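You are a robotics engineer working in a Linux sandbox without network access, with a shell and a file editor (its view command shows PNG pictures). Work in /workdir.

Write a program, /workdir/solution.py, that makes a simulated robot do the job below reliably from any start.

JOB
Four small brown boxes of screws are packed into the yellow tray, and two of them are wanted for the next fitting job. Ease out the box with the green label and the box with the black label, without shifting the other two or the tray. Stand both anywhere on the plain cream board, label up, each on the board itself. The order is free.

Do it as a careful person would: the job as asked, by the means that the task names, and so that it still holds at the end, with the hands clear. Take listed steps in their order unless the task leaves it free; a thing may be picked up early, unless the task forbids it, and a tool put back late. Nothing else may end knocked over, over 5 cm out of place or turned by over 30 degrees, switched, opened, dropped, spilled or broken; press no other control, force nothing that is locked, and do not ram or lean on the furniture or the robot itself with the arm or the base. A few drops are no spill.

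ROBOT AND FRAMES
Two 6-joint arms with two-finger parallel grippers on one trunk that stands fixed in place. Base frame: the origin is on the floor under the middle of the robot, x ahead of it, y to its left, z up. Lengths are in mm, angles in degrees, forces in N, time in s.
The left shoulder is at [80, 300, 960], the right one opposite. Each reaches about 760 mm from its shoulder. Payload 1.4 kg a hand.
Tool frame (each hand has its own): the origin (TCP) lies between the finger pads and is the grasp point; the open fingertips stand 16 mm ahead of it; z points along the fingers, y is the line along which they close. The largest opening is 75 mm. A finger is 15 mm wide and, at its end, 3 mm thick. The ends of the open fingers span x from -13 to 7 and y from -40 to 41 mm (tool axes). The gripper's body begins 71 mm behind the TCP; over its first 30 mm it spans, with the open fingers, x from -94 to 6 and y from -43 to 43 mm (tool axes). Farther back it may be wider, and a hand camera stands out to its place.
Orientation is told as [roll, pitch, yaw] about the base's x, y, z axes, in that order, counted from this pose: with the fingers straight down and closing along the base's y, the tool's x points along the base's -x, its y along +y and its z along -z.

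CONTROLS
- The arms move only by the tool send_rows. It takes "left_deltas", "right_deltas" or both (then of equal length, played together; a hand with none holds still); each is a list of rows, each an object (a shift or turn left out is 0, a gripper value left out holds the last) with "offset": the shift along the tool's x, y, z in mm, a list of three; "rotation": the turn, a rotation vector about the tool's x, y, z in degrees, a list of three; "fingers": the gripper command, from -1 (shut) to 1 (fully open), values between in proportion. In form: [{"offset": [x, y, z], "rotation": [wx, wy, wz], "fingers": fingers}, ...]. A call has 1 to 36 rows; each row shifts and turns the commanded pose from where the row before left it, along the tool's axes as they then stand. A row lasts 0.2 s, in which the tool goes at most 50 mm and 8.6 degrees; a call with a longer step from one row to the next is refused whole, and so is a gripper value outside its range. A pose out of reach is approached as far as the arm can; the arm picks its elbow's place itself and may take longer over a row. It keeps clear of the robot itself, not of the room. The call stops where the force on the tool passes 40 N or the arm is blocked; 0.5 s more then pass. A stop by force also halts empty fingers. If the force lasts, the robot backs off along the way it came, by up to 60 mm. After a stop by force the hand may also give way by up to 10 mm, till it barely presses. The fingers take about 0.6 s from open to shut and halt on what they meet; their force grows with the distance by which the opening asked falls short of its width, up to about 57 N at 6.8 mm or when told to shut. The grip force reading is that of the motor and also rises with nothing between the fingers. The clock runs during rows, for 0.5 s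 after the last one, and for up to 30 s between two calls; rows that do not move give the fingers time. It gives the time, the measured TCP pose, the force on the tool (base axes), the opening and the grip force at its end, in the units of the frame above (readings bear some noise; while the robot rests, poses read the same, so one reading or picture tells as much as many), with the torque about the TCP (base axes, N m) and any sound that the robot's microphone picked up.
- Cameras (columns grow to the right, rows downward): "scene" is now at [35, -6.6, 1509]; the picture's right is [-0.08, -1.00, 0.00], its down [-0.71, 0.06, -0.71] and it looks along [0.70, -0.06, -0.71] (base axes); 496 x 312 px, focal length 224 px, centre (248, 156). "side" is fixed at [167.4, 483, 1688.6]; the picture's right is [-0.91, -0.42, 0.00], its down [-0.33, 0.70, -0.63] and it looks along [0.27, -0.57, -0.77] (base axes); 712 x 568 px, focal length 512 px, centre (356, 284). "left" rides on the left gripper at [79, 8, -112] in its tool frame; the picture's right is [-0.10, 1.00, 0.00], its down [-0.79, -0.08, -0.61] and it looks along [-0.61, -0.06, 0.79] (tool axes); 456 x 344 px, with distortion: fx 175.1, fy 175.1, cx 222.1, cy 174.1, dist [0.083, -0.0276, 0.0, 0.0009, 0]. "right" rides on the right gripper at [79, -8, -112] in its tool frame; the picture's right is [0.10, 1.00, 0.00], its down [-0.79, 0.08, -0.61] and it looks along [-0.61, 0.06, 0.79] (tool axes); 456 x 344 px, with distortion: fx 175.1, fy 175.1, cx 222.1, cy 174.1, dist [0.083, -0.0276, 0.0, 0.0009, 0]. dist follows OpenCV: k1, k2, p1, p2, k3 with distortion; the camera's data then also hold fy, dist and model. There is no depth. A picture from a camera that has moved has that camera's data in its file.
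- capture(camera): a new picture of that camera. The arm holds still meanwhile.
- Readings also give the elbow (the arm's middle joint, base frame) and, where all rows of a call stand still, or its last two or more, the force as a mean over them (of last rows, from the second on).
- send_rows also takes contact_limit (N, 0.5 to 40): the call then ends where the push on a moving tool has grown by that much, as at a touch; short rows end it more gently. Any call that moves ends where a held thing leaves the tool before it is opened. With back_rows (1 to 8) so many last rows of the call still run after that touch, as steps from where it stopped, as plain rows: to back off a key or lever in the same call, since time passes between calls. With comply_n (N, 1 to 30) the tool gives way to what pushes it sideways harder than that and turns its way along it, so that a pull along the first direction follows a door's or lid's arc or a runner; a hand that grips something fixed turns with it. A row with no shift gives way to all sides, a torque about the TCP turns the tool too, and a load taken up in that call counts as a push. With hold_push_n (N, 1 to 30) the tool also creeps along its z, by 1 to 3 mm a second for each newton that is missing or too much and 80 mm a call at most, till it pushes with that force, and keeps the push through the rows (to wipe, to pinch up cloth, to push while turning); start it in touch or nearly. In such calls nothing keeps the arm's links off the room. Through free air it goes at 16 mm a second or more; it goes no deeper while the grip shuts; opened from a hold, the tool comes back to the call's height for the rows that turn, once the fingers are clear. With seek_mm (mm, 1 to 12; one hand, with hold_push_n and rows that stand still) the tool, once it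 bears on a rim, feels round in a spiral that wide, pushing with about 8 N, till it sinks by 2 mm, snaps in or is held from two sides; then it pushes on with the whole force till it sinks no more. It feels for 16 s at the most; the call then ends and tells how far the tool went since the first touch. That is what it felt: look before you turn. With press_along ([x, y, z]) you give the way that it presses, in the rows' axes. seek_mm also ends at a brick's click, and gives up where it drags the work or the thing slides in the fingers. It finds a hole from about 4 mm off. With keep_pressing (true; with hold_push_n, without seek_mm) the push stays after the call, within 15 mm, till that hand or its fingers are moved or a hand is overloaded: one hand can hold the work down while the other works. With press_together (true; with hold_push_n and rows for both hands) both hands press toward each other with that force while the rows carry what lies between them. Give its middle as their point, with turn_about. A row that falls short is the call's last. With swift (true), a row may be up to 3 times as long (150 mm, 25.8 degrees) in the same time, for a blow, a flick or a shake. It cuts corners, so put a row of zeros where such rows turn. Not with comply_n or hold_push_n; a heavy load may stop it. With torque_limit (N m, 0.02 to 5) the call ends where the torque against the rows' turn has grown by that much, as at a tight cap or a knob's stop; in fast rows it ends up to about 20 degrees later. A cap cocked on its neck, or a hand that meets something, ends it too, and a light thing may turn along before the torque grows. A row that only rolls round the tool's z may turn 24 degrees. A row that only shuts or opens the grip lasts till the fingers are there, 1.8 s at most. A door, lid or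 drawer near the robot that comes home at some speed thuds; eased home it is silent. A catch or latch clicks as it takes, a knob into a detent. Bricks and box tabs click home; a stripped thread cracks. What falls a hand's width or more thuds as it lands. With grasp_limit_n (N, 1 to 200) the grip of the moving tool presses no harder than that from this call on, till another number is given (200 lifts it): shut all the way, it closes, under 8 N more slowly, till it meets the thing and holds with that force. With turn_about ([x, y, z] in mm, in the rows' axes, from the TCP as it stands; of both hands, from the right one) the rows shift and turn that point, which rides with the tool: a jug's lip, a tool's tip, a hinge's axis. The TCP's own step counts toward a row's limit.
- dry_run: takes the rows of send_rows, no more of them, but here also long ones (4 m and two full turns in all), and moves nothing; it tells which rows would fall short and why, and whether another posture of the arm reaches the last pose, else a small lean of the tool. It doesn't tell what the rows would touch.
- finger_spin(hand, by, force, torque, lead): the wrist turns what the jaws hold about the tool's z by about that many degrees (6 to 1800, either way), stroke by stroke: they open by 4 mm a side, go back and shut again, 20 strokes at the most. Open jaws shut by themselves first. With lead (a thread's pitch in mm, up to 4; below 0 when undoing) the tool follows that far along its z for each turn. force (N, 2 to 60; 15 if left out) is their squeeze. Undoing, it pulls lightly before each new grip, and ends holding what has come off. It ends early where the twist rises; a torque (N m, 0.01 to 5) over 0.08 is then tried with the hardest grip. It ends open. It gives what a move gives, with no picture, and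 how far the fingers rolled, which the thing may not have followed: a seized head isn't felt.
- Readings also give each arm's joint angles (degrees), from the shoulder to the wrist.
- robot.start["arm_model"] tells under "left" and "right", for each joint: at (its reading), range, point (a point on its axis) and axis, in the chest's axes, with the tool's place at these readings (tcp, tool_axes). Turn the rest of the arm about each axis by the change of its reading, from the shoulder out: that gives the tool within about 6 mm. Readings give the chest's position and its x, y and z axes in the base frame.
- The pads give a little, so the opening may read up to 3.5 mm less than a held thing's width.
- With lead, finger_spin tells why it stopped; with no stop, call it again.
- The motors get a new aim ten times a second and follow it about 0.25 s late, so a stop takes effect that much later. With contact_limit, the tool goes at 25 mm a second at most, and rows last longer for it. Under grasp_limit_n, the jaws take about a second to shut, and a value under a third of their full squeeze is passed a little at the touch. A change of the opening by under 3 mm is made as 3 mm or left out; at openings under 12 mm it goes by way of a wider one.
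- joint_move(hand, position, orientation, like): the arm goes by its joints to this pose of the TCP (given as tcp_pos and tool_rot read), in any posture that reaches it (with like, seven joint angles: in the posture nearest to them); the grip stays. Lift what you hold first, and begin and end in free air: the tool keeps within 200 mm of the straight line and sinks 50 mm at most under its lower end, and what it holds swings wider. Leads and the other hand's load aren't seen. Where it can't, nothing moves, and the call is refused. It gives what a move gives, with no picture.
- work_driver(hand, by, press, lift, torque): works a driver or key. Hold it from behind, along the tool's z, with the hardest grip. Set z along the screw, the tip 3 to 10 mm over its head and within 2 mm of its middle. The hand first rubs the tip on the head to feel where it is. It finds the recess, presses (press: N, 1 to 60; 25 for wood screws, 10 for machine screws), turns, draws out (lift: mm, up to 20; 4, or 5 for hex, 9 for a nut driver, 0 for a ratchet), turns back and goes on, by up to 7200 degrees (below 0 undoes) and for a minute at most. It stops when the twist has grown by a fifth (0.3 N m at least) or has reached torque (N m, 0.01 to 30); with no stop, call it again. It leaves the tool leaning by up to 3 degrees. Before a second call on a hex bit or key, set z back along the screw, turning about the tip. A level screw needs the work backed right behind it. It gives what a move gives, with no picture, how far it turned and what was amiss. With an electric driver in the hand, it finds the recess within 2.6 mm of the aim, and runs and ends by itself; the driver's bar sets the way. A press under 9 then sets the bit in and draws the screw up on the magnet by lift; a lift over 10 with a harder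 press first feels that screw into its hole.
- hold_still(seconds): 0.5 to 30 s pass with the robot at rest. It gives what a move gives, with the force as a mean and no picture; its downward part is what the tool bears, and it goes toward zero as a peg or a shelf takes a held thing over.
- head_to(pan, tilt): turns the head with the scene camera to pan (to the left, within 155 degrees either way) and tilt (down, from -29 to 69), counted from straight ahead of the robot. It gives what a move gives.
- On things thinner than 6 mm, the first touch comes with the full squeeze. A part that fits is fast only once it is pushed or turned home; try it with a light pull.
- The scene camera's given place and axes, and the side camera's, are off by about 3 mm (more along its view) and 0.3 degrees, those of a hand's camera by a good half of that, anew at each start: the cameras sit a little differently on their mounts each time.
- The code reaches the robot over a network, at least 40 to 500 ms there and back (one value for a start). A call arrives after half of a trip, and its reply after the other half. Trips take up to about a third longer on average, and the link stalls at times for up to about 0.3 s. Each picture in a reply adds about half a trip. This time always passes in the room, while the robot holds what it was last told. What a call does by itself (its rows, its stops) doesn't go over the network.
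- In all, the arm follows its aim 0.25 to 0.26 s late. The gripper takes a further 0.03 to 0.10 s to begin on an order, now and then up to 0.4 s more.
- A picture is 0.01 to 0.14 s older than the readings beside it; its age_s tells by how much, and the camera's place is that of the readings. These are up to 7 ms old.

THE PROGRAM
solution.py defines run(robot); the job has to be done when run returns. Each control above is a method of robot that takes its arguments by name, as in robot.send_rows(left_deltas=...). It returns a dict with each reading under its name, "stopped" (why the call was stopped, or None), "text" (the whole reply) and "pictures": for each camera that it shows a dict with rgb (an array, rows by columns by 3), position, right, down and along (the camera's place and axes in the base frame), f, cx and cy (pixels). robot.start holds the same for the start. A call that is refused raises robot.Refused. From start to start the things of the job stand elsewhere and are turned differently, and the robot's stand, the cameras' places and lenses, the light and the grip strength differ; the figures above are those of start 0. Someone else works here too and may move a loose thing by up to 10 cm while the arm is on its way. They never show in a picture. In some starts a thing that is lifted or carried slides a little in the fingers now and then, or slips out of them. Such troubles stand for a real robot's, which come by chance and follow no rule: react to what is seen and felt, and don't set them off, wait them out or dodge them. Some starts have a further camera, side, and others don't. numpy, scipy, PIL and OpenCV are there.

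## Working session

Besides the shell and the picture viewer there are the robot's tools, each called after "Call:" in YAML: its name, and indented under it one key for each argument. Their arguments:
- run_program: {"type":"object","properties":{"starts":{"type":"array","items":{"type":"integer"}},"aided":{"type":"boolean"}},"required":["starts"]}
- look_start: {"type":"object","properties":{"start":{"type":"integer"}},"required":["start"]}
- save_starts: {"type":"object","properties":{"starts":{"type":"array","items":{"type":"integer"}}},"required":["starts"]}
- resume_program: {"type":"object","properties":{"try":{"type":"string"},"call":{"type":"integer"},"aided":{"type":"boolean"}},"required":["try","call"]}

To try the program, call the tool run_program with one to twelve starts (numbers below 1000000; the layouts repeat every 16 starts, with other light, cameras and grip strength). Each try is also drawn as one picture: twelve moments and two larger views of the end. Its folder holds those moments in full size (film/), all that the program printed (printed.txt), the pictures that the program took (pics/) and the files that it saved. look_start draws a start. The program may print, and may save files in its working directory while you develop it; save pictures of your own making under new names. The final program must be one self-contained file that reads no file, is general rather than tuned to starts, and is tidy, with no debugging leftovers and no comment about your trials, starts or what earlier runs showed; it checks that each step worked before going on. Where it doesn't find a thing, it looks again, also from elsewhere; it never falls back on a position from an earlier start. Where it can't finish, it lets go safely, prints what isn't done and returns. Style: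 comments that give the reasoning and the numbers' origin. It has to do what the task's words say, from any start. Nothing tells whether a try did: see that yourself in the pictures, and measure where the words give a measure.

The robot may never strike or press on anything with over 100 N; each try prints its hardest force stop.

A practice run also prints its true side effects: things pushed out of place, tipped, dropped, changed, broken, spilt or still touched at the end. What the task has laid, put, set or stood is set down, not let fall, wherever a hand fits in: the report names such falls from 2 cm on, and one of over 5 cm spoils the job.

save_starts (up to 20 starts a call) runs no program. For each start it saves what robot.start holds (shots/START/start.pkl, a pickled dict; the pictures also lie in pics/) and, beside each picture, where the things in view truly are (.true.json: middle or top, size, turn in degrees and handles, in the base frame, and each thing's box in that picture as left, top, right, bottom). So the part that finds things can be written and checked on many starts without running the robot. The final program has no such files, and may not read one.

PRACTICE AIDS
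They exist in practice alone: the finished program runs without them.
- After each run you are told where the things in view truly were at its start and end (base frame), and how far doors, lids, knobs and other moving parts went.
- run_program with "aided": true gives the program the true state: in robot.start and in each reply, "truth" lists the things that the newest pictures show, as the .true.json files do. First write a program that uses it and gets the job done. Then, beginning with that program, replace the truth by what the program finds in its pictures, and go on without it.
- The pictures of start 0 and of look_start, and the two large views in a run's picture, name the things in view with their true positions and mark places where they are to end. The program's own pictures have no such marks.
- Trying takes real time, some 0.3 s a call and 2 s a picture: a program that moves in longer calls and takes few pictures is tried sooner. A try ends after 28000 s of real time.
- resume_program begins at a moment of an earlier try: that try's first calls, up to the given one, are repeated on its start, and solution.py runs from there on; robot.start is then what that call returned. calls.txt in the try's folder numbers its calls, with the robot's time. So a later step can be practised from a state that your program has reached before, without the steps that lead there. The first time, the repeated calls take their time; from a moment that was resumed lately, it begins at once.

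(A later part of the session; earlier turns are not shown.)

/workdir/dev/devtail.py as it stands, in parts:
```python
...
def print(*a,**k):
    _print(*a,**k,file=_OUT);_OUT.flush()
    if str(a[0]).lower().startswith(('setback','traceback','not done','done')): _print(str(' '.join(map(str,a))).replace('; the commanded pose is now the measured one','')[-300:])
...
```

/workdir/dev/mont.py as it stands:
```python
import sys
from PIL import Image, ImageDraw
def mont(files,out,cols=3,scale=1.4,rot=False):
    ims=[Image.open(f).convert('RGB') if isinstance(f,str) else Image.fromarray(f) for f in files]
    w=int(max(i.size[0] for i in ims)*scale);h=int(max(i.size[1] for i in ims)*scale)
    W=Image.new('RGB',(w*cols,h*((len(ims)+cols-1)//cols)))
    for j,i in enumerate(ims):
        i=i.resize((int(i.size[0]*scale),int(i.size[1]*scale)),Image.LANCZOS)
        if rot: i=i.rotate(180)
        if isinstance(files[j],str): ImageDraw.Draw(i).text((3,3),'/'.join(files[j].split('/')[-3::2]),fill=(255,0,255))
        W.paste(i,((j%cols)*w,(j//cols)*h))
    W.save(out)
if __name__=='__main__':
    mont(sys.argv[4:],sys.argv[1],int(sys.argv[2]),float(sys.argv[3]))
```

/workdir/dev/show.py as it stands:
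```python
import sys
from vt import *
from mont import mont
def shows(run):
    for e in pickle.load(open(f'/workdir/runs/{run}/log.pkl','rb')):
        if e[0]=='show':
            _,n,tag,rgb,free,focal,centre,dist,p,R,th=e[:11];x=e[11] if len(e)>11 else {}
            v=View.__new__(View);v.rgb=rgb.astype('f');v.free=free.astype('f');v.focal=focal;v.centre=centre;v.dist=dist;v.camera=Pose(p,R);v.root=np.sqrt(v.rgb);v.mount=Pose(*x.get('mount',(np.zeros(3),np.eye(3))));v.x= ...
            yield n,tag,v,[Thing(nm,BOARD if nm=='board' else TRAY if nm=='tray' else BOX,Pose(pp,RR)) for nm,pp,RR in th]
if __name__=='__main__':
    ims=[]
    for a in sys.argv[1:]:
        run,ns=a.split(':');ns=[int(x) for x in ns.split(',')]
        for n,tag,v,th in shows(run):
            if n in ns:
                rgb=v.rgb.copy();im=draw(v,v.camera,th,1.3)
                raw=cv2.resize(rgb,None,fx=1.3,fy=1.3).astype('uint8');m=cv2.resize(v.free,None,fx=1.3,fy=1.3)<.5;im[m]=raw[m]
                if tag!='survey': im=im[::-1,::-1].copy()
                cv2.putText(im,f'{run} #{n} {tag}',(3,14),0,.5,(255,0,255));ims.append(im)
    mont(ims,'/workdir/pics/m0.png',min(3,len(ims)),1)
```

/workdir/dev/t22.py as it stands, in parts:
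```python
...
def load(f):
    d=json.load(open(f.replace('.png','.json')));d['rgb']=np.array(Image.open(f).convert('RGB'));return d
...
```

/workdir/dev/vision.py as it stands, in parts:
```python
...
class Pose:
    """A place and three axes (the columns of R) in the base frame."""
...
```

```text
Not done: the box with the green label was not seen standing on the board.
Not done: the box with the black label was not seen standing on the board.

start 1003: the program ran to its end; ended at 471 s after 160 calls; force stops 0; side effects: box of x screws tipped; box of x screws was dropped, not set down; box of three and a half by sixteen screws was let fall 6 cm into its place; picture: runs/018_start1003/film.png
truly, at the start (base frame, mm): box of three and a half by sixteen screws middle [530.0, -223.0, 930.0], turned 180.0 degrees; cream panel offcut middle [541.0, 100.0, 909.0], turned -179.0 degrees; box of five by seventy screws middle [530.0, -297.0, 930.0], turned 180.0 degrees; parts tray middle [530.0, -260.0, 917.0], turned 90.0 degrees; box of four by thirty screws middle [530.0, -371.0, 930.0], turned 180.0 degrees; box of four by forty screws middle [530.0, -149.0, 930.0], turned -180.0 degrees; abrasives drawer middle [589.0, 386.0, 782.0], slid to 0.0 (shut 0.0, open 336.0); edging drawer middle [589.0, -147.0, 782.0], slid to 0.0 (shut 0.0, open 336.0); hinge borer middle [660.0, 500.0, 1089.0], turned -90.0 degrees; dowelled frame middle [470.0, -721.0, 915.0], turned -90.0 degrees; disc sander switch middle [657.0, -30.0, 917.0], turned to -8.0 degrees (shut -8.0, open 8.0)
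truly, at the end (base frame, mm): box of three and a half by sixteen screws middle [514.0, -53.0, 948.0], turned -179.0 degrees; cream panel offcut middle [541.0, 100.0, 909.0], turned -179.0 degrees; box of five by seventy screws middle [530.0, -297.0, 930.0], turned 180.0 degrees; box of four by thirty screws middle [530.0, -371.0, 930.0], turned 180.0 degrees; dowelled frame middle [470.0, -721.0, 915.0], turned -90.0 degrees; parts tray middle [530.0, -260.0, 917.0], turned 90.0 degrees; open-ended spanner middle [585.0, -671.0, 902.0], turned -86.0 degrees; box of four by forty screws middle [530.0, -149.0, 930.0], turned -180.0 degrees; abrasives drawer middle [589.0, 386.0, 782.0], slid to 0.0 (shut 0.0, open 336.0); borer clamp arm middle [630.0, 677.0, 1014.0], turned to 84.4 degrees (shut -2.0, open 87.0); frame stile middle [470.0, -834.0, 915.0], slid to 0.0 (shut 0.0, open 12.0); hinge borer middle [660.0, 500.0, 1089.0], turned -90.0 degrees; hinge borer bit middle [698.0, 500.0, 1015.0], turned to 0.0 degrees (shut 0.0, open 360.0)
truly, parts that move: abrasives drawer slides from 0 (shut) to 336 (open) mm: 0 at the start, 0 to 0 on the way, 0 at the end; edging drawer slides from 0 (shut) to 336 (open) mm: 0 at the start, 0 to 0 on the way, 0 at the end; disc sander switch turns from -8 (shut) to 8 (open) degrees: -8 at the start, -8 to -8 on the way, -8 at the end; borer clamp arm turns from -2 (shut) to 87 (open) degrees: 84.4 at the start, 84.4 to 84.4 on the way, 84.4 at the end; frame stile slides from 0 (shut) to 12 (open) mm: 0 at the start, 0 to 0 on the way, 0 at the end; edging iron dial turns from 0 (shut) to 120 (open) degrees: 0 at the start, 0 to 0 on the way, 0 at the end; disc sander disc turns from 0 (shut) to 360 (open) degrees: -0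 at the start, -0 to -0 on the way, -0 at the end; worktop bolt nut turns from 0 (shut) to 1080 (open) degrees: -0 at the start, -0 to -0 on the way, -0 at the end
Setback: DROP ('green', 140)
Setback: dropped at 150
Setback: a pose is out of the arm's reach
Setback: the hand's camera does not show the green label where it was seen
Setback: the hand's camera does not show the green label where it was seen
Setback: the hand's camera does not show the green label where it was seen
Setback: the hand's camera does not show the green label where it was seen
Setback: the hand's camera does not show the green label where it was seen
Setback: the hand's camera does not show the green label where it was seen
Setback: the hand's camera does not show the green label where it was seen
Setback: the hand's camera does not show the green label where it was seen
Setback: the hand's camera does not show the green label where it was seen
Setback: the hand's camera does not show the green label where it was seen
Setback: the hand's camera does not show the green label where it was seen
Setback: the hand's camera does not show the green label where it was seen
Not done: the box with the black label was not seen standing on the board.

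start 1004: the program ran to its end; ended at 173 s after 107 calls; force stops 0; side effects: box of x screws tipped; box of x screws was dropped, not set down; box of three and a half by sixteen screws was let fall 5 cm into its place; picture: runs/018_start1004/film.png
truly, at the start (base frame, mm): box of three and a half by sixteen screws middle [530.0, -223.0, 930.0], turned 180.0 degrees; cream panel offcut middle [444.0, 107.0, 909.0], turned -4.0 degrees; box of five by seventy screws middle [530.0, -297.0, 930.0], turned 180.0 degrees; parts tray middle [530.0, -260.0, 917.0], turned 90.0 degrees; box of four by thirty screws middle [530.0, -371.0, 930.0], turned 180.0 degrees; box of four by forty screws middle [530.0, -149.0, 930.0], turned -180.0 degrees; abrasives drawer middle [589.0, 386.0, 782.0], slid to 0.0 (shut 0.0, open 336.0); edging drawer middle [589.0, -147.0, 782.0], slid to 0.0 (shut 0.0, open 336.0); hinge borer middle [660.0, 500.0, 1089.0], turned -90.0 degrees; dowelled frame middle [470.0, -721.0, 915.0], turned -90.0 degrees; disc sander switch middle [657.0, -30.0, 917.0], turned to -8.0 degrees (shut -8.0, open 8.0)
truly, at the end (base frame, mm): box of three and a half by sixteen screws middle [495.0, -53.0, 948.0], turned 173.0 degrees; cream panel offcut middle [444.0, 107.0, 909.0], turned -4.0 degrees; box of five by seventy screws middle [530.0, -297.0, 930.0], turned -180.0 degrees; box of four by thirty screws middle [530.0, -371.0, 930.0], turned 180.0 degrees; dowelled frame middle [470.0, -721.0, 915.0], turned -90.0 degrees; parts tray middle [530.0, -260.0, 917.0], turned 90.0 degrees; open-ended spanner middle [585.0, -671.0, 902.0], turned -86.0 degrees; abrasives drawer middle [589.0, 386.0, 782.0],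 slid to 0.0 (shut 0.0, open 336.0); frame stile middle [470.0, -834.0, 915.0], slid to 0.0 (shut 0.0, open 12.0); borer clamp arm middle [630.0, 677.0, 1014.0], turned to 84.4 degrees (shut -2.0, open 87.0); hinge borer middle [660.0, 500.0, 1089.0], turned -90.0 degrees; hinge borer bit middle [698.0, 500.0, 1015.0], turned to 0.0 degrees (shut 0.0, open 360.0)
truly, parts that move: abrasives drawer slides from 0 (shut) to 336 (open) mm: 0 at the start, 0 to 0 on the way, 0 at the end; edging drawer slides from 0 (shut) to 336 (open) mm: 0 at the start, 0 to 0 on the way, 0 at the end; disc sander switch turns from -8 (shut) to 8 (open) degrees: -8 at the start, -8 to -8 on the way, -8 at the end; borer clamp arm turns from -2 (shut) to 87 (open) degrees: 84.4 at the start, 84.4 to 84.4 on the way, 84.4 at the end; frame stile slides from 0 (shut) to 12 (open) mm: 0 at the start, 0 to 0 on the way, 0 at the end; edging iron dial turns from 0 (shut) to 120 (open) degrees: 0 at the start, 0 to 0 on the way, 0 at the end; disc sander disc turns from 0 (shut) to 360 (open) degrees: -0 at the start, -0 to -0 on the way, -0 at the end; worktop bolt nut turns from 0 (shut) to 1080 (open) degrees: -0 at the start, -0 to -0 on the way, -0 at the end
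Setback: DROP ('green', 158)
Setback: stopped in row 8 (right hand): the held thing left the tool
Setback: a pose is out of the arm's reach
Setback: stopped in row 6 (right hand): the held thing left the tool
Setback: a pose is out of the arm's reach
Setback: dropped at 156
Not done: the box with the green label was not seen standing on the board.
Not done: the box with the black label was not seen standing on the board.

start 1005: the program ran to its end; ended at 69 s after 33 calls; force stops 0; side effects: box of x screws tipped; box of x screws was dropped, not set down; box of three and a half by sixteen screws was let fall 6 cm into its place; picture: runs/018_start1005/film.png
truly, at the start (base frame, mm): box of three and a half by sixteen screws middle [530.0, -223.0, 930.0], turned 180.0 degrees; cream panel offcut middle [507.0, 117.0, 909.0], turned -1.0 degrees; box of five by seventy screws middle [530.0, -297.0, 930.0], turned 180.0 degrees; parts tray middle [530.0, -260.0, 917.0], turned 90.0 degrees; box of four by thirty screws middle [530.0, -371.0, 930.0], turned 180.0 degrees; box of four by forty screws middle [530.0, -149.0, 930.0], turned -180.0 degrees; abrasives drawer middle [589.0, 386.0, 782.0], slid to 0.0 (shut 0.0, open 336.0); edging drawer middle [589.0, -147.0, 782.0], slid to 0.0 (shut 0.0, open 336.0); hinge borer middle [660.0, 500.0, 1089.0], turned -90.0 degrees; dowelled frame middle [470.0, -721.0, 915.0], turned -90.0 degrees; disc sander switch middle [657.0, -30.0, 917.0], turned to -8.0 degrees (shut -8.0, open 8.0)
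truly, at the end (base frame, mm): box of three and a half by sixteen screws middle [516.0, -65.0, 946.0], turned 180.0 degrees; cream panel offcut middle [507.0, 117.0, 909.0], turned -1.0 degrees; box of five by seventy screws middle [530.0, -297.0, 930.0], turned 180.0 degrees; box of four by thirty screws middle [530.0, -371.0, 930.0], turned 180.0 degrees; dowelled frame middle [470.0, -721.0, 915.0], turned -90.0 degrees; parts tray middle [530.0, -260.0, 917.0], turned 90.0 degrees; open-ended spanner middle [585.0, -671.0, 902.0], turned -86.0 degrees; abrasives drawer middle [589.0, 386.0, 782.0], slid to 0.0 (shut 0.0, open 336.0); box of four by forty screws middle [530.0, -149.0, 930.0], turned 180.0 degrees; borer clamp arm middle [630.0, 677.0, 1014.0], turned to 84.4 degrees (shut -2.0, open 87.0); hinge borer middle [660.0, 500.0, 1089.0], turned -90.0 degrees; frame stile middle [470.0, -834.0, 915.0], slid to 0.0 (shut 0.0, open 12.0); hinge borer bit middle [698.0, 500.0, 1015.0], turned to 0.0 degrees (shut 0.0, open 360.0)
truly, parts that move: abrasives drawer slides from 0 (shut) to 336 (open) mm: 0 at the start, 0 to 0 on the way, 0 at the end; edging drawer slides from 0 (shut) to 336 (open) mm: 0 at the start, 0 to 0 on the way, 0 at the end; disc sander switch turns from -8 (shut) to 8 (open) degrees: -8 at the start, -8 to -8 on the way, -8 at the end; borer clamp arm turns from -2 (shut) to 87 (open) degrees: 84.4 at the start, 84.4 to 84.4 on the way, 84.4 at the end; hinge borer bit turns from 0 (shut) to 360 (open) degrees: 0 at the start, 0 to 0 on the way, 0 at the end; frame stile slides from 0 (shut) to 12 (open) mm: 0 at the start, 0 to 0 on the way, 0 at the end; edging iron dial turns from 0 (shut) to 120 (open) degrees: 0 at the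 start, 0 to 0 on the way, 0 at the end; disc sander disc turns from 0 (shut) to 360 (open) degrees: -0 at the start, -0 to -0 on the way, -0 at the end
Setback: DROP ('green', 172)
Setback: dropped at 162
Not done: the box with the green label was not seen standing on the board.
Not done: the box with the black label was not seen standing on the board.

start 1006: the program ran to its end; ended at 79 s after 35 calls; force stops 0; side effects: box of x screws was dropped, not set down; box of three and a half by sixteen screws was let fall 5 cm into its place; picture: runs/018_start1006/film.png
truly, at the start (base frame, mm): box of three and a half by sixteen screws middle [530.0, -123.0, 930.0], turned 180.0 degrees; cream panel offcut middle [487.0, 209.0, 909.0], turned 178.0 degrees; box of five by seventy screws middle [530.0, -197.0, 930.0], turned 180.0 degrees; box of four by thirty screws middle [530.0, -271.0, 930.0], turned 180.0 degrees; parts tray middle [530.0, -160.0, 917.0], turned 90.0 degrees; box of four by forty screws middle [530.0, -49.0, 930.0], turned -180.0 degrees; dowelled frame middle [470.0, -621.0, 915.0], turned -90.0 degrees; abrasives drawer middle [589.0, 486.0, 782.0], slid to 0.0 (shut 0.0, open 336.0); edging drawer middle [589.0, -47.0, 782.0], slid to 0.0 (shut 0.0, open 336.0); open-ended spanner middle [585.0, -571.0, 902.0], turned -86.0 degrees; disc sander switch middle [657.0, 70.0, 917.0], turned to -8.0 degrees (shut -8.0, open 8.0)
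truly, at the end (base frame, mm): box of three and a half by sixteen screws middle [482.0, 50.0, 945.0], turned 175.0 degrees; cream panel offcut middle [487.0, 209.0, 909.0], turned 178.0 degrees; box of five by seventy screws middle [530.0, -197.0, 930.0], turned -180.0 degrees; dowelled frame middle [470.0, -621.0, 915.0], turned -90.0 degrees; box of four by thirty screws middle [530.0, -271.0, 930.0], turned -180.0 degrees; frame stile middle [470.0, -734.0, 915.0], slid to 0.0 (shut 0.0, open 12.0); open-ended spanner middle [585.0, -571.0, 902.0], turned -86.0 degrees; abrasives drawer middle [589.0, 486.0, 782.0], slid to 0.0 (shut 0.0, open 336.0); parts tray middle [530.0, -160.0, 917.0], turned 90.0 degrees
truly, parts that move: abrasives drawer slides from 0 (shut) to 336 (open) mm: 0 at the start, 0 to 0 on the way, 0 at the end; edging drawer slides from 0 (shut) to 336 (open) mm: 0 at the start, 0 to 0 on the way, 0 at the end; disc sander switch turns from -8 (shut) to 8 (open) degrees: -8 at the start, -8 to -8 on the way, -8 at the end; frame stile slides from 0 (shut) to 12 (open) mm: 0 at the start, 0 to 0 on the way, 0 at the end; edging iron dial turns from 0 (shut) to 120 (open) degrees: 0 at the start, 0 to 0 on the way, 0 at the end; disc sander disc turns from 0 (shut) to 360 (open) degrees: -0 at the start, -0 to -0 on the way, -0 at the end; worktop bolt nut turns from 0 (shut) to 1080 (open) degrees: -0 at the start, -0 to -0 on the way, -0 at the end
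Setback: DROP ('green', 186)
Setback: dropped at 196
Not done: the box with the green label was not seen standing on the board.
Not done: the box with the black label was not seen standing on the board.

start 1007: the program ran to its end; ended at 68 s after 32 calls; force stops 0; side effects: none; picture: runs/018_start1007/film.png
truly, at the start (base frame, mm): box of three and a half by sixteen screws middle [530.0, -223.0, 930.0], turned 180.0 degrees; cream panel offcut middle [503.0, 99.0, 909.0], turned 0.0 degrees; box of five by seventy screws middle [530.0, -297.0, 930.0], turned 180.0 degrees; parts tray middle [530.0, -260.0, 917.0], turned 90.0 degrees; box of four by thirty screws middle [530.0, -371.0, 930.0], turned 180.0 degrees; box of four by forty screws middle [530.0, -149.0, 930.0], turned -180.0 degrees; abrasives drawer middle [589.0, 386.0, 782.0], slid to 0.0 (shut 0.0, open 336.0); edging drawer middle [589.0, -147.0, 782.0], slid to 0.0 (shut 0.0, open 336.0); hinge borer middle [660.0, 500.0, 1089.0], turned -90.0 degrees; dowelled frame middle [470.0, -721.0, 915.0], turned -90.0 degrees; disc sander switch middle [657.0, -30.0, 917.0], turned to -8.0 degrees (shut -8.0, open 8.0); hinge borer switch middle [747.0, 355.0, 968.0], turned to -8.0 degrees (shut -8.0, open 8.0)
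truly, at the end (base frame, mm): box of three and a half by sixteen screws middle [536.0, -220.0, 930.0], turned -180.0 degrees; cream panel offcut middle [503.0, 99.0, 909.0], turned 0.0 degrees; box of five by seventy screws middle [530.0, -297.0, 930.0], turned 180.0 degrees; box of four by thirty screws middle [530.0, -371.0, 930.0], turned 180.0 degrees; dowelled frame middle [470.0, -721.0, 915.0], turned -90.0 degrees; parts tray middle [530.0, -260.0, 917.0], turned 90.0 degrees; open-ended spanner middle [585.0, -671.0, 902.0], turned -86.0 degrees; abrasives drawer middle [589.0, 386.0, 782.0], slid to 0.0 (shut 0.0, open 336.0); borer clamp arm middle [630.0, 677.0, 1014.0], turned to 84.4 degrees (shut -2.0, open 87.0); box of four by forty screws middle [530.0, -149.0, 930.0], turned 180.0 degrees; hinge borer middle [660.0, 500.0, 1089.0], turned -90.0 degrees; hinge borer bit middle [698.0, 500.0, 1015.0], turned to 0.0 degrees (shut 0.0, open 360.0); frame stile middle [470.0, -834.0, 915.0], slid to 0.0 (shut 0.0, open 12.0)
truly, parts that move: abrasives drawer slides from 0 (shut) to 336 (open) mm: 0 at the start, 0 to 0 on the way, 0 at the end; edging drawer slides from 0 (shut) to 336 (open) mm: 0 at the start, 0 to 0 on the way, 0 at the end; disc sander switch turns from -8 (shut) to 8 (open) degrees: -8 at the start, -8 to -8 on the way, -8 at the end; hinge borer switch turns from -8 (shut) to 8 (open) degrees: -8 at the start, -8 to -8 on the way, -8 at the end; borer clamp arm turns from -2 (shut) to 87 (open) degrees: 84.4 at the start, 84.4 to 84.4 on the way, 84.4 at the end; hinge borer bit turns from 0 (shut) to 360 (open) degrees: 0 at the start, 0 to 0 on the way, 0 at the end; frame stile slides from 0 (shut) to 12 (open) mm: 0 at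 the start, 0 to 0 on the way, 0 at the end; edging iron dial turns from 0 (shut) to 120 (open) degrees: 0 at the start, 0 to 0 on the way, 0 at the end
Setback: DROP ('green', 202)
Setback: stopped in row 4 (right hand): the held thing left the tool
Not done: the box with the green label was not seen standing on the board.
Not done: the box with the black label was not seen standing on the board.

start 1008: the program ran to its end; ended at 71 s after 33 calls; force stops 0; side effects: none; picture: runs/018_start1008/film.png
truly, at the start (base frame, mm): box of three and a half by sixteen screws middle [530.0, -223.0, 930.0], turned 180.0 degrees; cream panel offcut middle [519.0, 114.0, 909.0], turned -177.0 degrees; box of five by seventy screws middle [530.0, -297.0, 930.0], turned 180.0 degrees; parts tray middle [530.0, -260.0, 917.0], turned 90.0 degrees; box of four by thirty screws middle [530.0, -371.0, 930.0], turned 180.0 degrees; box of four by forty screws middle [530.0, -149.0, 930.0], turned -180.0 degrees; abrasives drawer middle [589.0, 386.0, 782.0], slid to 0.0 (shut 0.0, open 336.0); edging drawer middle [589.0, -147.0, 782.0], slid to 0.0 (shut 0.0, open 336.0); hinge borer middle [660.0, 500.0, 1089.0], turned -90.0 degrees; dowelled frame middle [470.0, -721.0, 915.0], turned -90.0 degrees; disc sander switch middle [657.0, -30.0, 917.0], turned to -8.0 degrees (shut -8.0, open 8.0)
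truly, at the end (base frame, mm): box of three and a half by sixteen screws middle [511.0, 42.0, 945.0], turned -173.0 degrees; cream panel offcut middle [519.0, 114.0, 909.0], turned -177.0 degrees; box of five by seventy screws middle [530.0, -297.0, 930.0], turned 180.0 degrees; box of four by thirty screws middle [530.0, -371.0, 930.0], turned 180.0 degrees; dowelled frame middle [470.0, -721.0, 915.0], turned -90.0 degrees; parts tray middle [530.0, -260.0, 917.0], turned 90.0 degrees; open-ended spanner middle [585.0, -671.0, 902.0], turned -86.0 degrees; borer clamp arm middle [630.0, 677.0, 1014.0], turned to 84.4 degrees (shut -2.0, open 87.0); box of four by forty screws middle [530.0, -149.0, 930.0], turned 180.0 degrees; abrasives drawer middle [589.0, 386.0, 782.0], slid to 0.0 (shut 0.0, open 336.0); frame stile middle [470.0, -834.0, 915.0], slid to 0.0 (shut 0.0, open 12.0); hinge borer middle [660.0, 500.0, 1089.0], turned -90.0 degrees
truly, parts that move: abrasives drawer slides from 0 (shut) to 336 (open) mm: 0 at the start, 0 to 0 on the way, 0 at the end; edging drawer slides from 0 (shut) to 336 (open) mm: 0 at the start, 0 to 0 on the way, 0 at the end; disc sander switch turns from -8 (shut) to 8 (open) degrees: -8 at the start, -8 to -8 on the way, -8 at the end; borer clamp arm turns from -2 (shut) to 87 (open) degrees: 84.4 at the start, 84.4 to 84.4 on the way, 84.4 at the end; frame stile slides from 0 (shut) to 12 (open) mm: 0 at the start, 0 to 0 on the way, 0 at the end; edging iron dial turns from 0 (shut) to 120 (open) degrees: 0 at the start, 0 to 0 on the way, 0 at the end; disc sander disc turns from 0 (shut) to 360 (open) degrees: -0 at the start, -0 to -0 on the way, -0 at the end; worktop bolt nut turns from 0 (shut) to 1080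 (open) degrees: -0 at the start, -0 to -0 on the way, -0 at the end
Setback: DROP ('green', 220)
Setback: dropped at 219
Not done: the box with the green label was not seen standing on the board.
Not done: the box with the black label was not seen standing on the board.

start 1009: the program ran to its end; ended at 107 s after 63 calls; force stops 0; side effects: box of x screws tipped; box of x screws was dropped, not set down; box of five by seventy screws was let fall 6 cm into its place; picture: runs/018_start1009/film.png
truly, at the start (base frame, mm): box of three and a half by sixteen screws middle [480.0, -223.0, 930.0], turned 180.0 degrees; cream panel offcut middle [425.0, 113.0, 909.0], turned 177.0 degrees; box of five by seventy screws middle [480.0, -297.0, 930.0], turned 180.0 degrees; box of four by thirty screws middle [480.0, -371.0, 930.0], turned 180.0 degrees; dowelled frame middle [420.0, -721.0, 915.0], turned -90.0 degrees; parts tray middle [480.0, -260.0, 917.0], turned 90.0 degrees; abrasives drawer middle [539.0, 386.0, 782.0], slid to 0.0 (shut 0.0, open 336.0); hinge borer middle [610.0, 500.0, 1089.0], turned -90.0 degrees; open-ended spanner middle [535.0, -671.0, 902.0], turned -86.0 degrees; hinge borer bit middle [648.0, 500.0, 1015.0], turned to 0.0 degrees (shut 0.0, open 360.0); hinge borer switch middle [697.0, 355.0, 968.0], turned to -8.0 degrees (shut -8.0, open 8.0); box of four by forty screws middle [480.0, -149.0, 930.0], turned -180.0 degrees; hinge borer head middle [675.0, 500.0, 1117.0], slid to -0.0 (shut 0.0, open 69.0); frame stile middle [420.0, -834.0, 915.0], slid to 0.0 (shut 0.0, open 12.0)
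truly, at the end (base frame, mm): box of three and a half by sixteen screws middle [413.0, 117.0, 945.0], turned -147.0 degrees; cream panel offcut middle [425.0, 113.0, 909.0], turned 177.0 degrees; box of five by seventy screws middle [459.0, -227.0, 933.0], turned -168.0 degrees; box of four by thirty screws middle [480.0, -371.0, 930.0], turned -180.0 degrees; dowelled frame middle [420.0, -721.0, 915.0], turned -90.0 degrees; parts tray middle [480.0, -260.0, 917.0], turned 90.0 degrees; open-ended spanner middle [535.0, -671.0, 902.0], turned -86.0 degrees; borer clamp arm middle [580.0, 677.0, 1014.0], turned to 84.4 degrees (shut -2.0, open 87.0); hinge borer middle [610.0, 500.0, 1089.0], turned -90.0 degrees; abrasives drawer middle [539.0, 386.0, 782.0], slid to 0.0 (shut 0.0, open 336.0); hinge borer bit middle [648.0, 500.0, 1015.0], turned to 0.0 degrees (shut 0.0, open 360.0); box of four by forty screws middle [480.0, -149.0, 930.0], turned -180.0 degrees; borer toggle clamp middle [580.0, 716.0, 1008.0], turned to 85.0 degrees (shut 0.0, open 85.0); frame stile middle [420.0, -834.0, 915.0], slid to 0.0 (shut 0.0, open 12.0); hinge borer head middle [675.0, 500.0, 1117.0], slid to -0.0 (shut 0.0, open 69.0); worktop joint middle [660.0, -627.0, 919.0], turned -90.0 degrees
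truly, parts that move: abrasives drawer slides from 0 (shut) to 336 (open) mm: 0 at the start, 0 to 0 on the way, 0 at the end; hinge borer bit turns from 0 (shut) to 360 (open) degrees: 0 at the start, 0 to 0 on the way, 0 at the end; hinge borer switch turns from -8 (shut) to 8 (open) degrees: -8 at the start, -8 to -8 on the way, -8 at the end; hinge borer head slides from 0 (shut) to 69 (open) mm: -0 at the start, -0 to -0 on the way, -0 at the end; frame stile slides from 0 (shut) to 12 (open) mm: 0 at the start, 0 to 0 on the way, 0 at the end; borer clamp arm turns from -2 (shut) to 87 (open) degrees: 84.4 at the start, 84.4 to 84.4 on the way, 84.4 at the end; borer toggle clamp turns from 0 (shut) to 85 (open) degrees: 85 at the start, 85 to 85 on the way, 85 at the end; edging drawer slides from 0 (shut) to 336 (open) mm: 0 at the start, 0 to 0 on the way, 0 at the end
Setback: DROP ('black', 72)
Setback: dropped at 82
Not done: the box with the black label was not seen standing on the board.

start 1010: the program ran to its end; ended at 123 s after 67 calls; force stops 0; side effects: box of x screws tipped; box of x screws was dropped, not set down; box of five by seventy screws was let fall 5 cm into its place; picture: runs/018_start1010/film.png
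truly, at the start (base frame, mm): box of three and a half by sixteen screws middle [480.0, -173.0, 930.0], turned 180.0 degrees; cream panel offcut middle [419.0, 167.0, 909.0], turned 0.0 degrees; box of five by seventy screws middle [480.0, -247.0, 930.0], turned 180.0 degrees; box of four by thirty screws middle [480.0, -321.0, 930.0], turned 180.0 degrees; dowelled frame middle [420.0, -671.0, 915.0], turned -90.0 degrees; parts tray middle [480.0, -210.0, 917.0], turned 90.0 degrees; open-ended spanner middle [535.0, -621.0, 902.0], turned -86.0 degrees; abrasives drawer middle [539.0, 436.0, 782.0], slid to 0.0 (shut 0.0, open 336.0); frame stile middle [420.0, -784.0, 915.0], slid to 0.0 (shut 0.0, open 12.0); hinge borer switch middle [697.0, 405.0, 968.0], turned to -8.0 degrees (shut -8.0, open 8.0); hinge borer middle [610.0, 550.0, 1089.0], turned -90.0 degrees; hinge borer bit middle [648.0, 550.0, 1015.0], turned to 0.0 degrees (shut 0.0, open 360.0); disc sander switch middle [607.0, 20.0, 917.0], turned to -8.0 degrees (shut -8.0, open 8.0); box of four by forty screws middle [480.0, -99.0, 930.0], turned -180.0 degrees; worktop joint middle [660.0, -577.0, 919.0], turned -90.0 degrees
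truly, at the end (base frame, mm): box of three and a half by sixteen screws middle [409.0, 172.0, 945.0], turned -142.0 degrees; cream panel offcut middle [419.0, 167.0, 909.0], turned 0.0 degrees; box of five by seventy screws middle [439.0, -15.0, 945.0], turned -180.0 degrees; box of four by thirty screws middle [480.0, -321.0, 930.0], turned -180.0 degrees; dowelled frame middle [420.0, -671.0, 915.0], turned -90.0 degrees; open-ended spanner middle [535.0, -621.0, 902.0], turned -86.0 degrees; parts tray middle [480.0, -211.0, 917.0], turned 90.0 degrees; frame stile middle [420.0, -784.0, 915.0], slid to 0.0 (shut 0.0, open 12.0); abrasives drawer middle [539.0, 436.0, 782.0], slid to 0.0 (shut 0.0, open 336.0); hinge borer middle [610.0, 550.0, 1089.0], turned -90.0 degrees; hinge borer bit middle [648.0, 550.0, 1015.0], turned to 0.0 degrees (shut 0.0, open 360.0); borer clamp arm middle [580.0, 727.0, 1014.0], turned to 84.4 degrees (shut -2.0, open 87.0); worktop joint middle [660.0, -577.0, 919.0], turned -90.0 degrees; box of four by forty screws middle [480.0, -99.0, 930.0], turned 180.0 degrees; hinge borer head middle [675.0, 550.0, 1117.0], slid to -0.0 (shut 0.0, open 69.0); borer toggle clamp middle [580.0, 766.0, 1008.0], turned to 85.0 degrees (shut 0.0, open 85.0)
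truly, parts that move: abrasives drawer slides from 0 (shut) to 336 (open) mm: 0 at the start, 0 to 0 on the way, 0 at the end; frame stile slides from 0 (shut) to 12 (open) mm: 0 at the start, 0 to 0 on the way, 0 at the end; hinge borer switch turns from -8 (shut) to 8 (open) degrees: -8 at the start, -8 to -8 on the way, -8 at the end; hinge borer bit turns from 0 (shut) to 360 (open) degrees: 0 at the start, 0 to 0 on the way, 0 at the end; disc sander switch turns from -8 (shut) to 8 (open) degrees: -8 at the start, -8 to -8 on the way, -8 at the end; borer clamp arm turns from -2 (shut) to 87 (open) degrees: 84.4 at the start, 84.4 to 84.4 on the way, 84.4 at the end; hinge borer head slides from 0 (shut) to 69 (open) mm: -0 at the start, -0 to -0 on the way, -0 at the end; borer toggle clamp turns from 0 (shut) to 85 (open) degrees: 85 at the start, 85 to 85 on the way, 85 at the end
Setback: DROP ('black', 150)
Setback: dropped at 151
Not done: the box with the black label was not seen standing on the board.

start 1011: the program ran to its end; ended at 136 s after 62 calls; force stops 0; side effects: box of x screws tipped; box of x screws was dropped, not set down; box of five by seventy screws was let fall 5 cm into its place; picture: runs/018_start1011/film.png
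truly, at the start (base frame, mm): box of three and a half by sixteen screws middle [580.0, -223.0, 930.0], turned 180.0 degrees; cream panel offcut middle [593.0, 110.0, 909.0], turned -180.0 degrees; box of five by seventy screws middle [580.0, -297.0, 930.0], turned 180.0 degrees; parts tray middle [580.0, -260.0, 917.0], turned 90.0 degrees; box of four by thirty screws middle [580.0, -371.0, 930.0], turned 180.0 degrees; box of four by forty screws middle [580.0, -149.0, 930.0], turned -180.0 degrees; abrasives drawer middle [639.0, 386.0, 782.0], slid to 0.0 (shut 0.0, open 336.0); edging drawer middle [639.0, -147.0, 782.0], slid to 0.0 (shut 0.0, open 336.0)
truly, at the end (base frame, mm): box of three and a half by sixteen screws middle [578.0, 90.0, 945.0], turned -144.0 degrees; cream panel offcut middle [593.0, 110.0, 909.0], turned -180.0 degrees; box of five by seventy screws middle [566.0, -26.0, 948.0], turned -162.0 degrees; box of four by thirty screws middle [580.0, -371.0, 930.0], turned 180.0 degrees; dowelled frame middle [520.0, -721.0, 915.0], turned -90.0 degrees; parts tray middle [580.0, -260.0, 917.0], turned 90.0 degrees
truly, parts that move: abrasives drawer slides from 0 (shut) to 336 (open) mm: 0 at the start, 0 to 0 on the way, 0 at the end; edging drawer slides from 0 (shut) to 336 (open) mm: 0 at the start, 0 to 0 on the way, 0 at the end; disc sander switch turns from -8 (shut) to 8 (open) degrees: -8 at the start, -8 to -8 on the way, -8 at the end; edging iron dial turns from 0 (shut) to 120 (open) degrees: 0 at the start, 0 to 0 on the way, 0 at the end; disc sander disc turns from 0 (shut) to 360 (open) degrees: -0 at the start, -0 to -0 on the way, -0 at the end; worktop bolt nut turns from 0 (shut) to 1080 (open) degrees: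 -0 at the start, -0 to -0 on the way, -0 at the end; hinge borer switch turns from -8 (shut) to 8 (open) degrees: -8 at the start, -8 to -8 on the way, -8 at the end
Setback: DROP ('black', 185)
Setback: dropped at 180
Not done: the box with the black label was not seen standing on the board.
```

```bash
cd /workdir; awk '/dropped at/{f=1} f' runs/018_start1000/dev.txt | grep -v "TRUTH\|slab" | sed -n 1,75p | cut -c1-190; grep -h "TRUTH green\|TRUTH black" runs/018_start10*/dev.txt | awk '$NF>20' | sort -u | head -20
```

```text
Setback: dropped at 54
[26] t=44.3 r 8 rows [443.1, -174.9, 1116.8] [1.8, -49.3, 4.4] F [3.2, 0.6, 2.0] gap 0.0 0.2 
[27] t=47.4 r 12 rows [249.2, -469.6, 1038.7] [-0.1, -14.7, -34.9] F [-2.3, 2.9, -3.1] gap 0.0 0.0 
 #12 survey  tray:0.71/35[ 532. -265.  918.]-1 board:1.00/28[514. 103. 909.]6 green:1.00/17[ 531. -222.  930.]-0 purple:0.97/20[ 529. -152.  930.]-0 blue:1.00/16[ 529. -373.  930.]-1 black:1
[30] t=57.6 r 13 rows [478.2, -172.7, 1096.1] [1.6, -28.0, 4.0] F [-9.6, -3.5, -7.9] gap 0.0 0.1 
 #13 far err [ 3.  -5.6 -0.8] [-1.4  1.6 -1.2] step [ 5.5 -4.2  3.1  0.1  0.7  0.2] tray:0.84/25 board:0.99/40 purple:0.98/34 blue:0.94/35 black:0.89/40
[32] t=60.4 r 3 rows [513.9, -171.7, 1073.1] [1.7, -27.8, 4.2] F [0.5, 0.7, -0.8] gap 0.0 0.1 
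 #14 far err [ 1.4 -2.6 -3.1] [-1.6  1.6 -1.1] step [ 3.9 -1.2  0.9 -0.1  0.8  0.2] tray:0.96/24 board:1.00/26 purple:0.98/41 blue:0.94/26 black:0.82/44
[34] t=63.1 r 5 rows [506.9, -173.6, 1037.0] [0.5, -21.0, 4.7] F [-11.3, -2.9, -7.5] gap 0.0 0.0 
Setback: a pose is out of the arm's reach
[35] t=66.5 r 13 rows [244.2, -469.9, 1051.4] [-1.4, -13.2, -34.7] F [-2.3, 3.4, -3.2] gap 0.0 0.1 
 #15 survey  tray:0.72/35[ 532. -265.  918.]-1 board:1.00/28[514. 103. 909.]6 green:1.00/17[ 532. -222.  930.]-0 purple:0.97/20[ 529. -152.  930.]-0 blue:0.97/16[ 529. -373.  930.]-1 black:1
  plan green (46, 20, 14, 24)
[38] t=77.2 r 11 rows [466.2, -227.0, 1040.1] [-0.4, -25.4, -0.1] F [-9.4, -1.9, -5.5] gap 0.0 0.1 
  register ['purple', 'black', 'green'] [ 2.8 -7.2  0.9  0.7  0.   0.4] 0.8
 #16 far err [-2.5 -2.3 -2.1] [-2.1  0.2 -2. ] step [-0.4  4.9 -0.2 -1.6  0.1 -1.3] tray:0.81/68 green:0.79/22 purple:0.90/32 blue:0.91/34 black:0.80/33
  gaps [ 9.9 16.8]
[40] t=81.4 r 7 rows [520.2, -224.4, 995.2] [1.5, -43.9, 1.2] F [4.1, 0.8, 0.9] gap 67.8 0.0 
 #17 far err [-1.3 -1.5 -3.8] [-1.   2.2 -2.1] step [ 0.3  0.8 -0.9  0.5  2.   0.4] tray:1.00/4 green:0.87/40 purple:0.86/44 blue:0.84/34 black:0.87/54
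  miss 36 [-8.6 -3.1 -2.6] [0.1 4.4 0.3] 68.0
[42] t=84.4 r 4 rows [521.5, -225.2, 996.1] [0.5, -46.0, 1.6] F [8.0, 2.3, 2.3] gap 67.8 0.1 
 #18 look err [-0.8 -3.6 -4.2] [-0.9  2.2 -2.4] step [ 0.3 -2.1 -0.4 -0.  -0.  -0.3] tray:1.00/4 green:0.90/41 purple:0.89/48 blue:0.92/36 black:0.87/52
  miss 36 [-6.6 -5.5 -2.2] [-0.5  2.3 -0.2] 68.0
[44] t=86.0 r 3 rows [518.4, -222.9, 993.7] [0.3, -45.8, 1.8] F [5.3, 0.9, 0.9] gap 67.8 0.0 
 #19 look err [-0.6 -3.9 -4. ] [-0.9  2.1 -2.4] step [ 0.3 -0.3  0.2  0.  -0.2  0. ] tray:1.00/4 green:0.85/39 purple:0.91/44 blue:0.92/36 black:0.92/52
  miss 36 [-9.1 -4.2 -4.8] [-0.7  2.3 -0.1] 68.0
[46] t=87.5 r 3 rows [517.9, -218.4, 994.1] [0.8, -45.6, 1.8] F [0.3, -1.1, 0.6] gap 67.8 0.1 
 #20 look err [-0.7 -4.4 -4. ] [-0.9  1.8 -2.3] step [-0.2 -0.6  0.1  0.  -0.3  0. ] tray:1.00/4 green:0.81/40 purple:0.89/44 blue:0.90/31 black:0.89/55
  miss 36 [-9.4  0.  -4.1] [-0.3  2.3  0.4] 68.0
[48] t=89.1 r 3 rows [518.3, -222.4, 993.1] [0.5, -45.5, 1.4] F [-3.6, -0.2, -0.5] gap 67.8 0.1 
 #21 look err [-1.  -1.5 -3.8] [-0.9  1.7 -2. ] step [-0.2  3.   0.2  0.  -0.1  0.4] tray:1.00/4 green:0.84/40 purple:0.86/43 blue:0.91/33 black:0.84/53
  miss 36 [-9.6 -0.9 -4.7] [-0.5  2.3  0.2] 68.0
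[50] t=90.6 r 3 rows [517.4, -225.5, 991.8] [0.3, -45.0, 1.1] F [-4.9, -0.6, -1.1] gap 67.8 0.0 
 #22 look err [-0.9 -1.6 -3.6] [-0.8  1.4 -1.7] step [ 0.1 -0.1  0.1  0.1 -0.3  0.2] tray:1.00/4 green:0.88/39 purple:0.87/43 blue:0.91/41 black:0.83/50
  miss 36 [-10.2  -4.2  -6.2] [-0.6  2.5 -0.2] 68.0
[52] t=92.2 r 3 rows [521.6, -222.6, 995.7] [0.7, -45.7, 1.1] F [-1.4, 0.4, 1.1] gap 67.8 0.1 
 #23 look err [-0.8 -3.2 -4.1] [-0.9  1.5 -2. ] step [ 0.1 -1.7 -0.4 -0.1  0.1 -0.3] tray:1.00/4 green:0.87/41 purple:0.79/47 blue:0.91/34 black:0.84/53
  miss 36 [-5.6 -2.7 -2.4] [-0.4  1.9  0.1] 68.0
[54] t=93.7 r 3 rows [519.3, -222.6, 982.0] [0.5, -45.2, 1.2] F [1.0, -1.1, 1.7] gap 67.8 0.0 
 #24 look err [-0.7 -3.7 -3.3] [-0.8  1.3 -2.2] step [ 0.1 -0.5  0.7  0.1 -0.2 -0.1] tray:1.00/4 green:0.86/37 purple:0.87/40 blue:1.00/33 black:0.96/48
  miss 23 [-7.8 -3.3 -2.6] [-0.5  2.2 -0.2] 68.0
[56] t=95.3 r 3 rows [517.8, -222.1, 978.7] [0.7, -45.0, 1.1] F [0.0, 0.3, 2.9] gap 67.8 0.0 
 #25 look err [-0.8 -4.4 -3.4] [-0.8  1.4 -2.1] step [-0.  -0.7 -0.1  0.1  0.1  0. ] tray:1.00/7 green:0.90/36 purple:0.93/39 blue:0.97/33 black:0.86/46
  miss 23 [-9.3 -3.5 -5.6] [-0.3  2.5 -0.3] 68.0
[58] t=96.8 r 3 rows [518.7, -221.9, 979.5] [0.4, -45.2, 1.6] F [-1.8, -1.3, 0.2] gap 67.8 0.0 
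 #26 look err [-1.  -4.4 -3.7] [-0.7  1.3 -2.3] step [-0.2  0.1 -0.2  0.1 -0.1 -0.2] tray:1.00/4 green:0.88/36 purple:0.90/39 blue:0.97/33 black:0.93/47
  miss 23 [-8.8 -2.8 -4.9] [-0.5  2.2  0. ] 68.0
[60] t=98.4 r 3 rows [521.5, -219.8, 978.8] [0.4, -45.0, 1.7] F [-5.8, -1.8, -3.4] gap 67.8 0.1 
 #27 look err [-0.8 -4.6 -3.6] [-0.8  1.7 -2.1] step [ 0.2 -0.2  0.1 -0.1  0.4  0.2] tray:1.00/4 green:0.79/37 purple:0.95/40 blue:0.97/31 black:0.85/50
  miss 23 [-6.3 -1.3 -5.8] [-0.5  2.8  0.1] 68.0
[62] t=99.9 r 3 rows [519.5, -219.6, 982.1] [0.3, -45.2, 1.8] F [4.5, -0.7, 0.0] gap 67.8 0.1 
 #28 look err [-1.  -4.4 -4.2] [-0.8  1.7 -2. ] step [-0.2  0.2 -0.6  0.   0.   0.1] tray:1.00/4 green:0.77/37 purple:0.89/39 blue:0.91/33 black:0.80/49
  miss 23 [-8.4 -1.  -3.2] [-0.5  2.6  0.2] 68.0
[64] t=101.5 r 3 rows [516.1, -222.6, 979.8] [0.0, -45.0, 1.5] F [2.4, 1.1, 1.4] gap 67.8 0.0 
 #29 look err [-1.  -3.  -4.1] [-0.8  1.6 -1.9] step [ 0.   1.4  0.1 -0.  -0.1  0.1] tray:1.00/9 green:0.83/36 purple:0.93/38 blue:0.93/34 black:0.86/46
  miss 23 [-12.   -2.7  -5.3] [-0.8  2.7 -0. ] 68.0
[66] t=103.1 r 3 rows [520.4, -223.4, 985.4] [0.8, -45.9, 0.9] F [-3.5, 0.5, -0.3] gap 67.8 0.1 
 #30 look err [-1.3 -1.9 -3.7] [-0.9  1.7 -1.9] step [-0.4  1.1  0.4 -0.1  0.1  0.1] tray:1.00/4 green:0.87/37 purple:0.89/42 blue:0.94/33 black:0.89/51
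  miss 23 [-8.  -2.4  0.6] [-0.3  1.9 -0.1] 68.0
Setback: the fingers do not get round the green box
[68] t=105.6 r 8 rows [435.1, -227.1, 1057.8] [0.6, -43.9, 1.3] F [4.3, 0.5, 1.8] gap 67.8 0.1 
[69] t=108.4 r 10 rows [243.7, -471.6, 1049.0] [-1.6, -13.2, -34.7] F [-2.4, 3.1, -3.5] gap 15.9 0.1 
 #31 survey  tray:0.72/35[ 532. -265.  918.]-1 board:1.00/28[514. 103. 909.]6 green:1.00/17[ 532. -222.  930.]-0 purple:0.97/20[ 529. -152.  930.]-1 blue:0.97/16[ 528. -373.  930.]-1 black:1
  plan green (46, 20, 14, 24)
[72] t=119.0 r 11 rows [467.0, -226.0, 1041.6] [-0.5, -25.4, -0.3] F [-2.4, 0.2, -0.9] gap 0.0 0.0 
  register ['purple', 'black', 'green'] [ 2.9 -7.1  0.8  0.8  0.1  0.5] 0.7
 #32 far err [-0.4 -1.8  0.7] [-2.2  1.7 -2. ] step [ 1.9  5.3  2.6 -1.6  1.7 -1.2] tray:0.79/65 green:0.89/22 purple:0.93/33 blue:0.91/34 black:0.75/34
  gaps [10.2 17.5]
[74] t=123.1 r 7 rows [520.1, -224.2, 993.8] [1.4, -45.3, 1.0] F [2.5, 1.5, 0.7] gap 68.4 0.1 
 #33 far err [-1.2 -1.5 -4.1] [-1.   2.1 -2.2] step [-0.7  0.4 -4.5  0.5  0.4  0.4] tray:1.00/4 green:0.87/40 purple:0.92/44 blue:0.95/35 black:0.92/54
  miss 36 [-8.7 -3.2 -4.4] [0.1 2.8 0.3] 68.1
[76] t=125.8 r 3 rows [518.4, -224.5, 992.7] [0.6, -45.3, 1.3] F [3.2, 0.5, 1.5] gap 68.4 0.0 
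 #34 look err [-0.8 -3.6 -4. ] [-0.9  2.  -2.2] step [ 0.4 -2.2  0.   0.1 -0.1  0. ] tray:1.00/4 green:0.91/38 purple:0.92/44 blue:0.85/39 black:0.95/51
  miss 36 [-10.4  -5.5  -5.4] [-0.4  2.8 -0.1] 68.1
[78] t=127.3 r 3 rows [515.9, -221.9, 989.9] [0.4, -44.8, 1.7] F [-1.4, -1.0, 0.7] gap 68.4 0.0 
   TRUTH black [439.0, -15.0, 945.0] -180 64
   TRUTH black [459.0, -227.0, 933.0] -168 90
   TRUTH black [566.0, -26.0, 948.0] -162 90
   TRUTH green [495.0, -53.0, 948.0] 173 90
   TRUTH green [514.0, -53.0, 948.0] -179 90
   TRUTH green [516.0, -65.0, 946.0] -180 65
```

```bash
cd /workdir/dev; cat > fell.py <<'EOF'
from vt import *
from show import shows
def cases(run):
    L=pickle.load(open(f'/workdir/runs/{run}/log.pkl','rb'))
    S={n:(tag,v,th) for n,tag,v,th in shows(run)}
    cur=None
    for e in L:
        if e[0]=='fell':
            if cur: yield cur
            cur=dict(name=e[1],pose=Pose(e[2],e[3]),views=[],open=True)
        elif e[0]=='show' and cur and cur['open']:
            tag,v,th=S[e[1]]
            if tag=='survey':
                if 'survey' in cur: cur['open']=False
                else: cur['survey']=(v,th)
            else: cur['views'].append((v,th))
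    if cur: yield cur
if __name__=='__main__':
    from mont import mont
    ims=[]
    for s in (1001,1003,1005,1009,1010,1011):
        c=list(cases(f'018_start{s}'))[-1]
        for v,th in c['views'][:2][:1]:
            ims.append(v.rgb.astype('uint8')[::-1,::-1].copy())
        print(s,c['name'],c['pose'].p,c['pose'].yaw,len(c['views']),v.x['truth'][c['name']]['centre'],[t.name for t in c['survey'][1]])
    mont(ims,'/tmp/m.png',3,1.15)
EOF
python3 fell.py
```

```text
1001 green [ 465.5 -126.7  985.5] 14.858591358739265 2 [459.0, -141.0, 985.0] ['tray', 'board', 'blue', 'green', 'black']
1003 green [533.5 -72.1 985.5] 11.312437949661943 2 [514.0, -53.0, 948.0] ['tray', 'board', 'blue', 'purple', 'black']
1005 green [519.9 -54.8 962.5] 20.969822038070273 3 [516.0, -65.0, 946.0] ['tray', 'board', 'purple', 'blue', 'black']
1009 black [ 472.4 -127.6  985.5] 13.183378178675433 3 [459.0, -227.0, 933.0] ['tray', 'board', 'green', 'blue', 'purple', 'black']
1010 black [458.1 -14.  985.5] 20.787617936286264 3 [439.0, -15.0, 945.0] ['tray', 'board', 'green', 'blue', 'purple']
1011 black [615.4 -35.1 962.5] 24.477769687553355 3 [566.0, -26.0, 948.0] ['tray', 'purple', 'blue']
```

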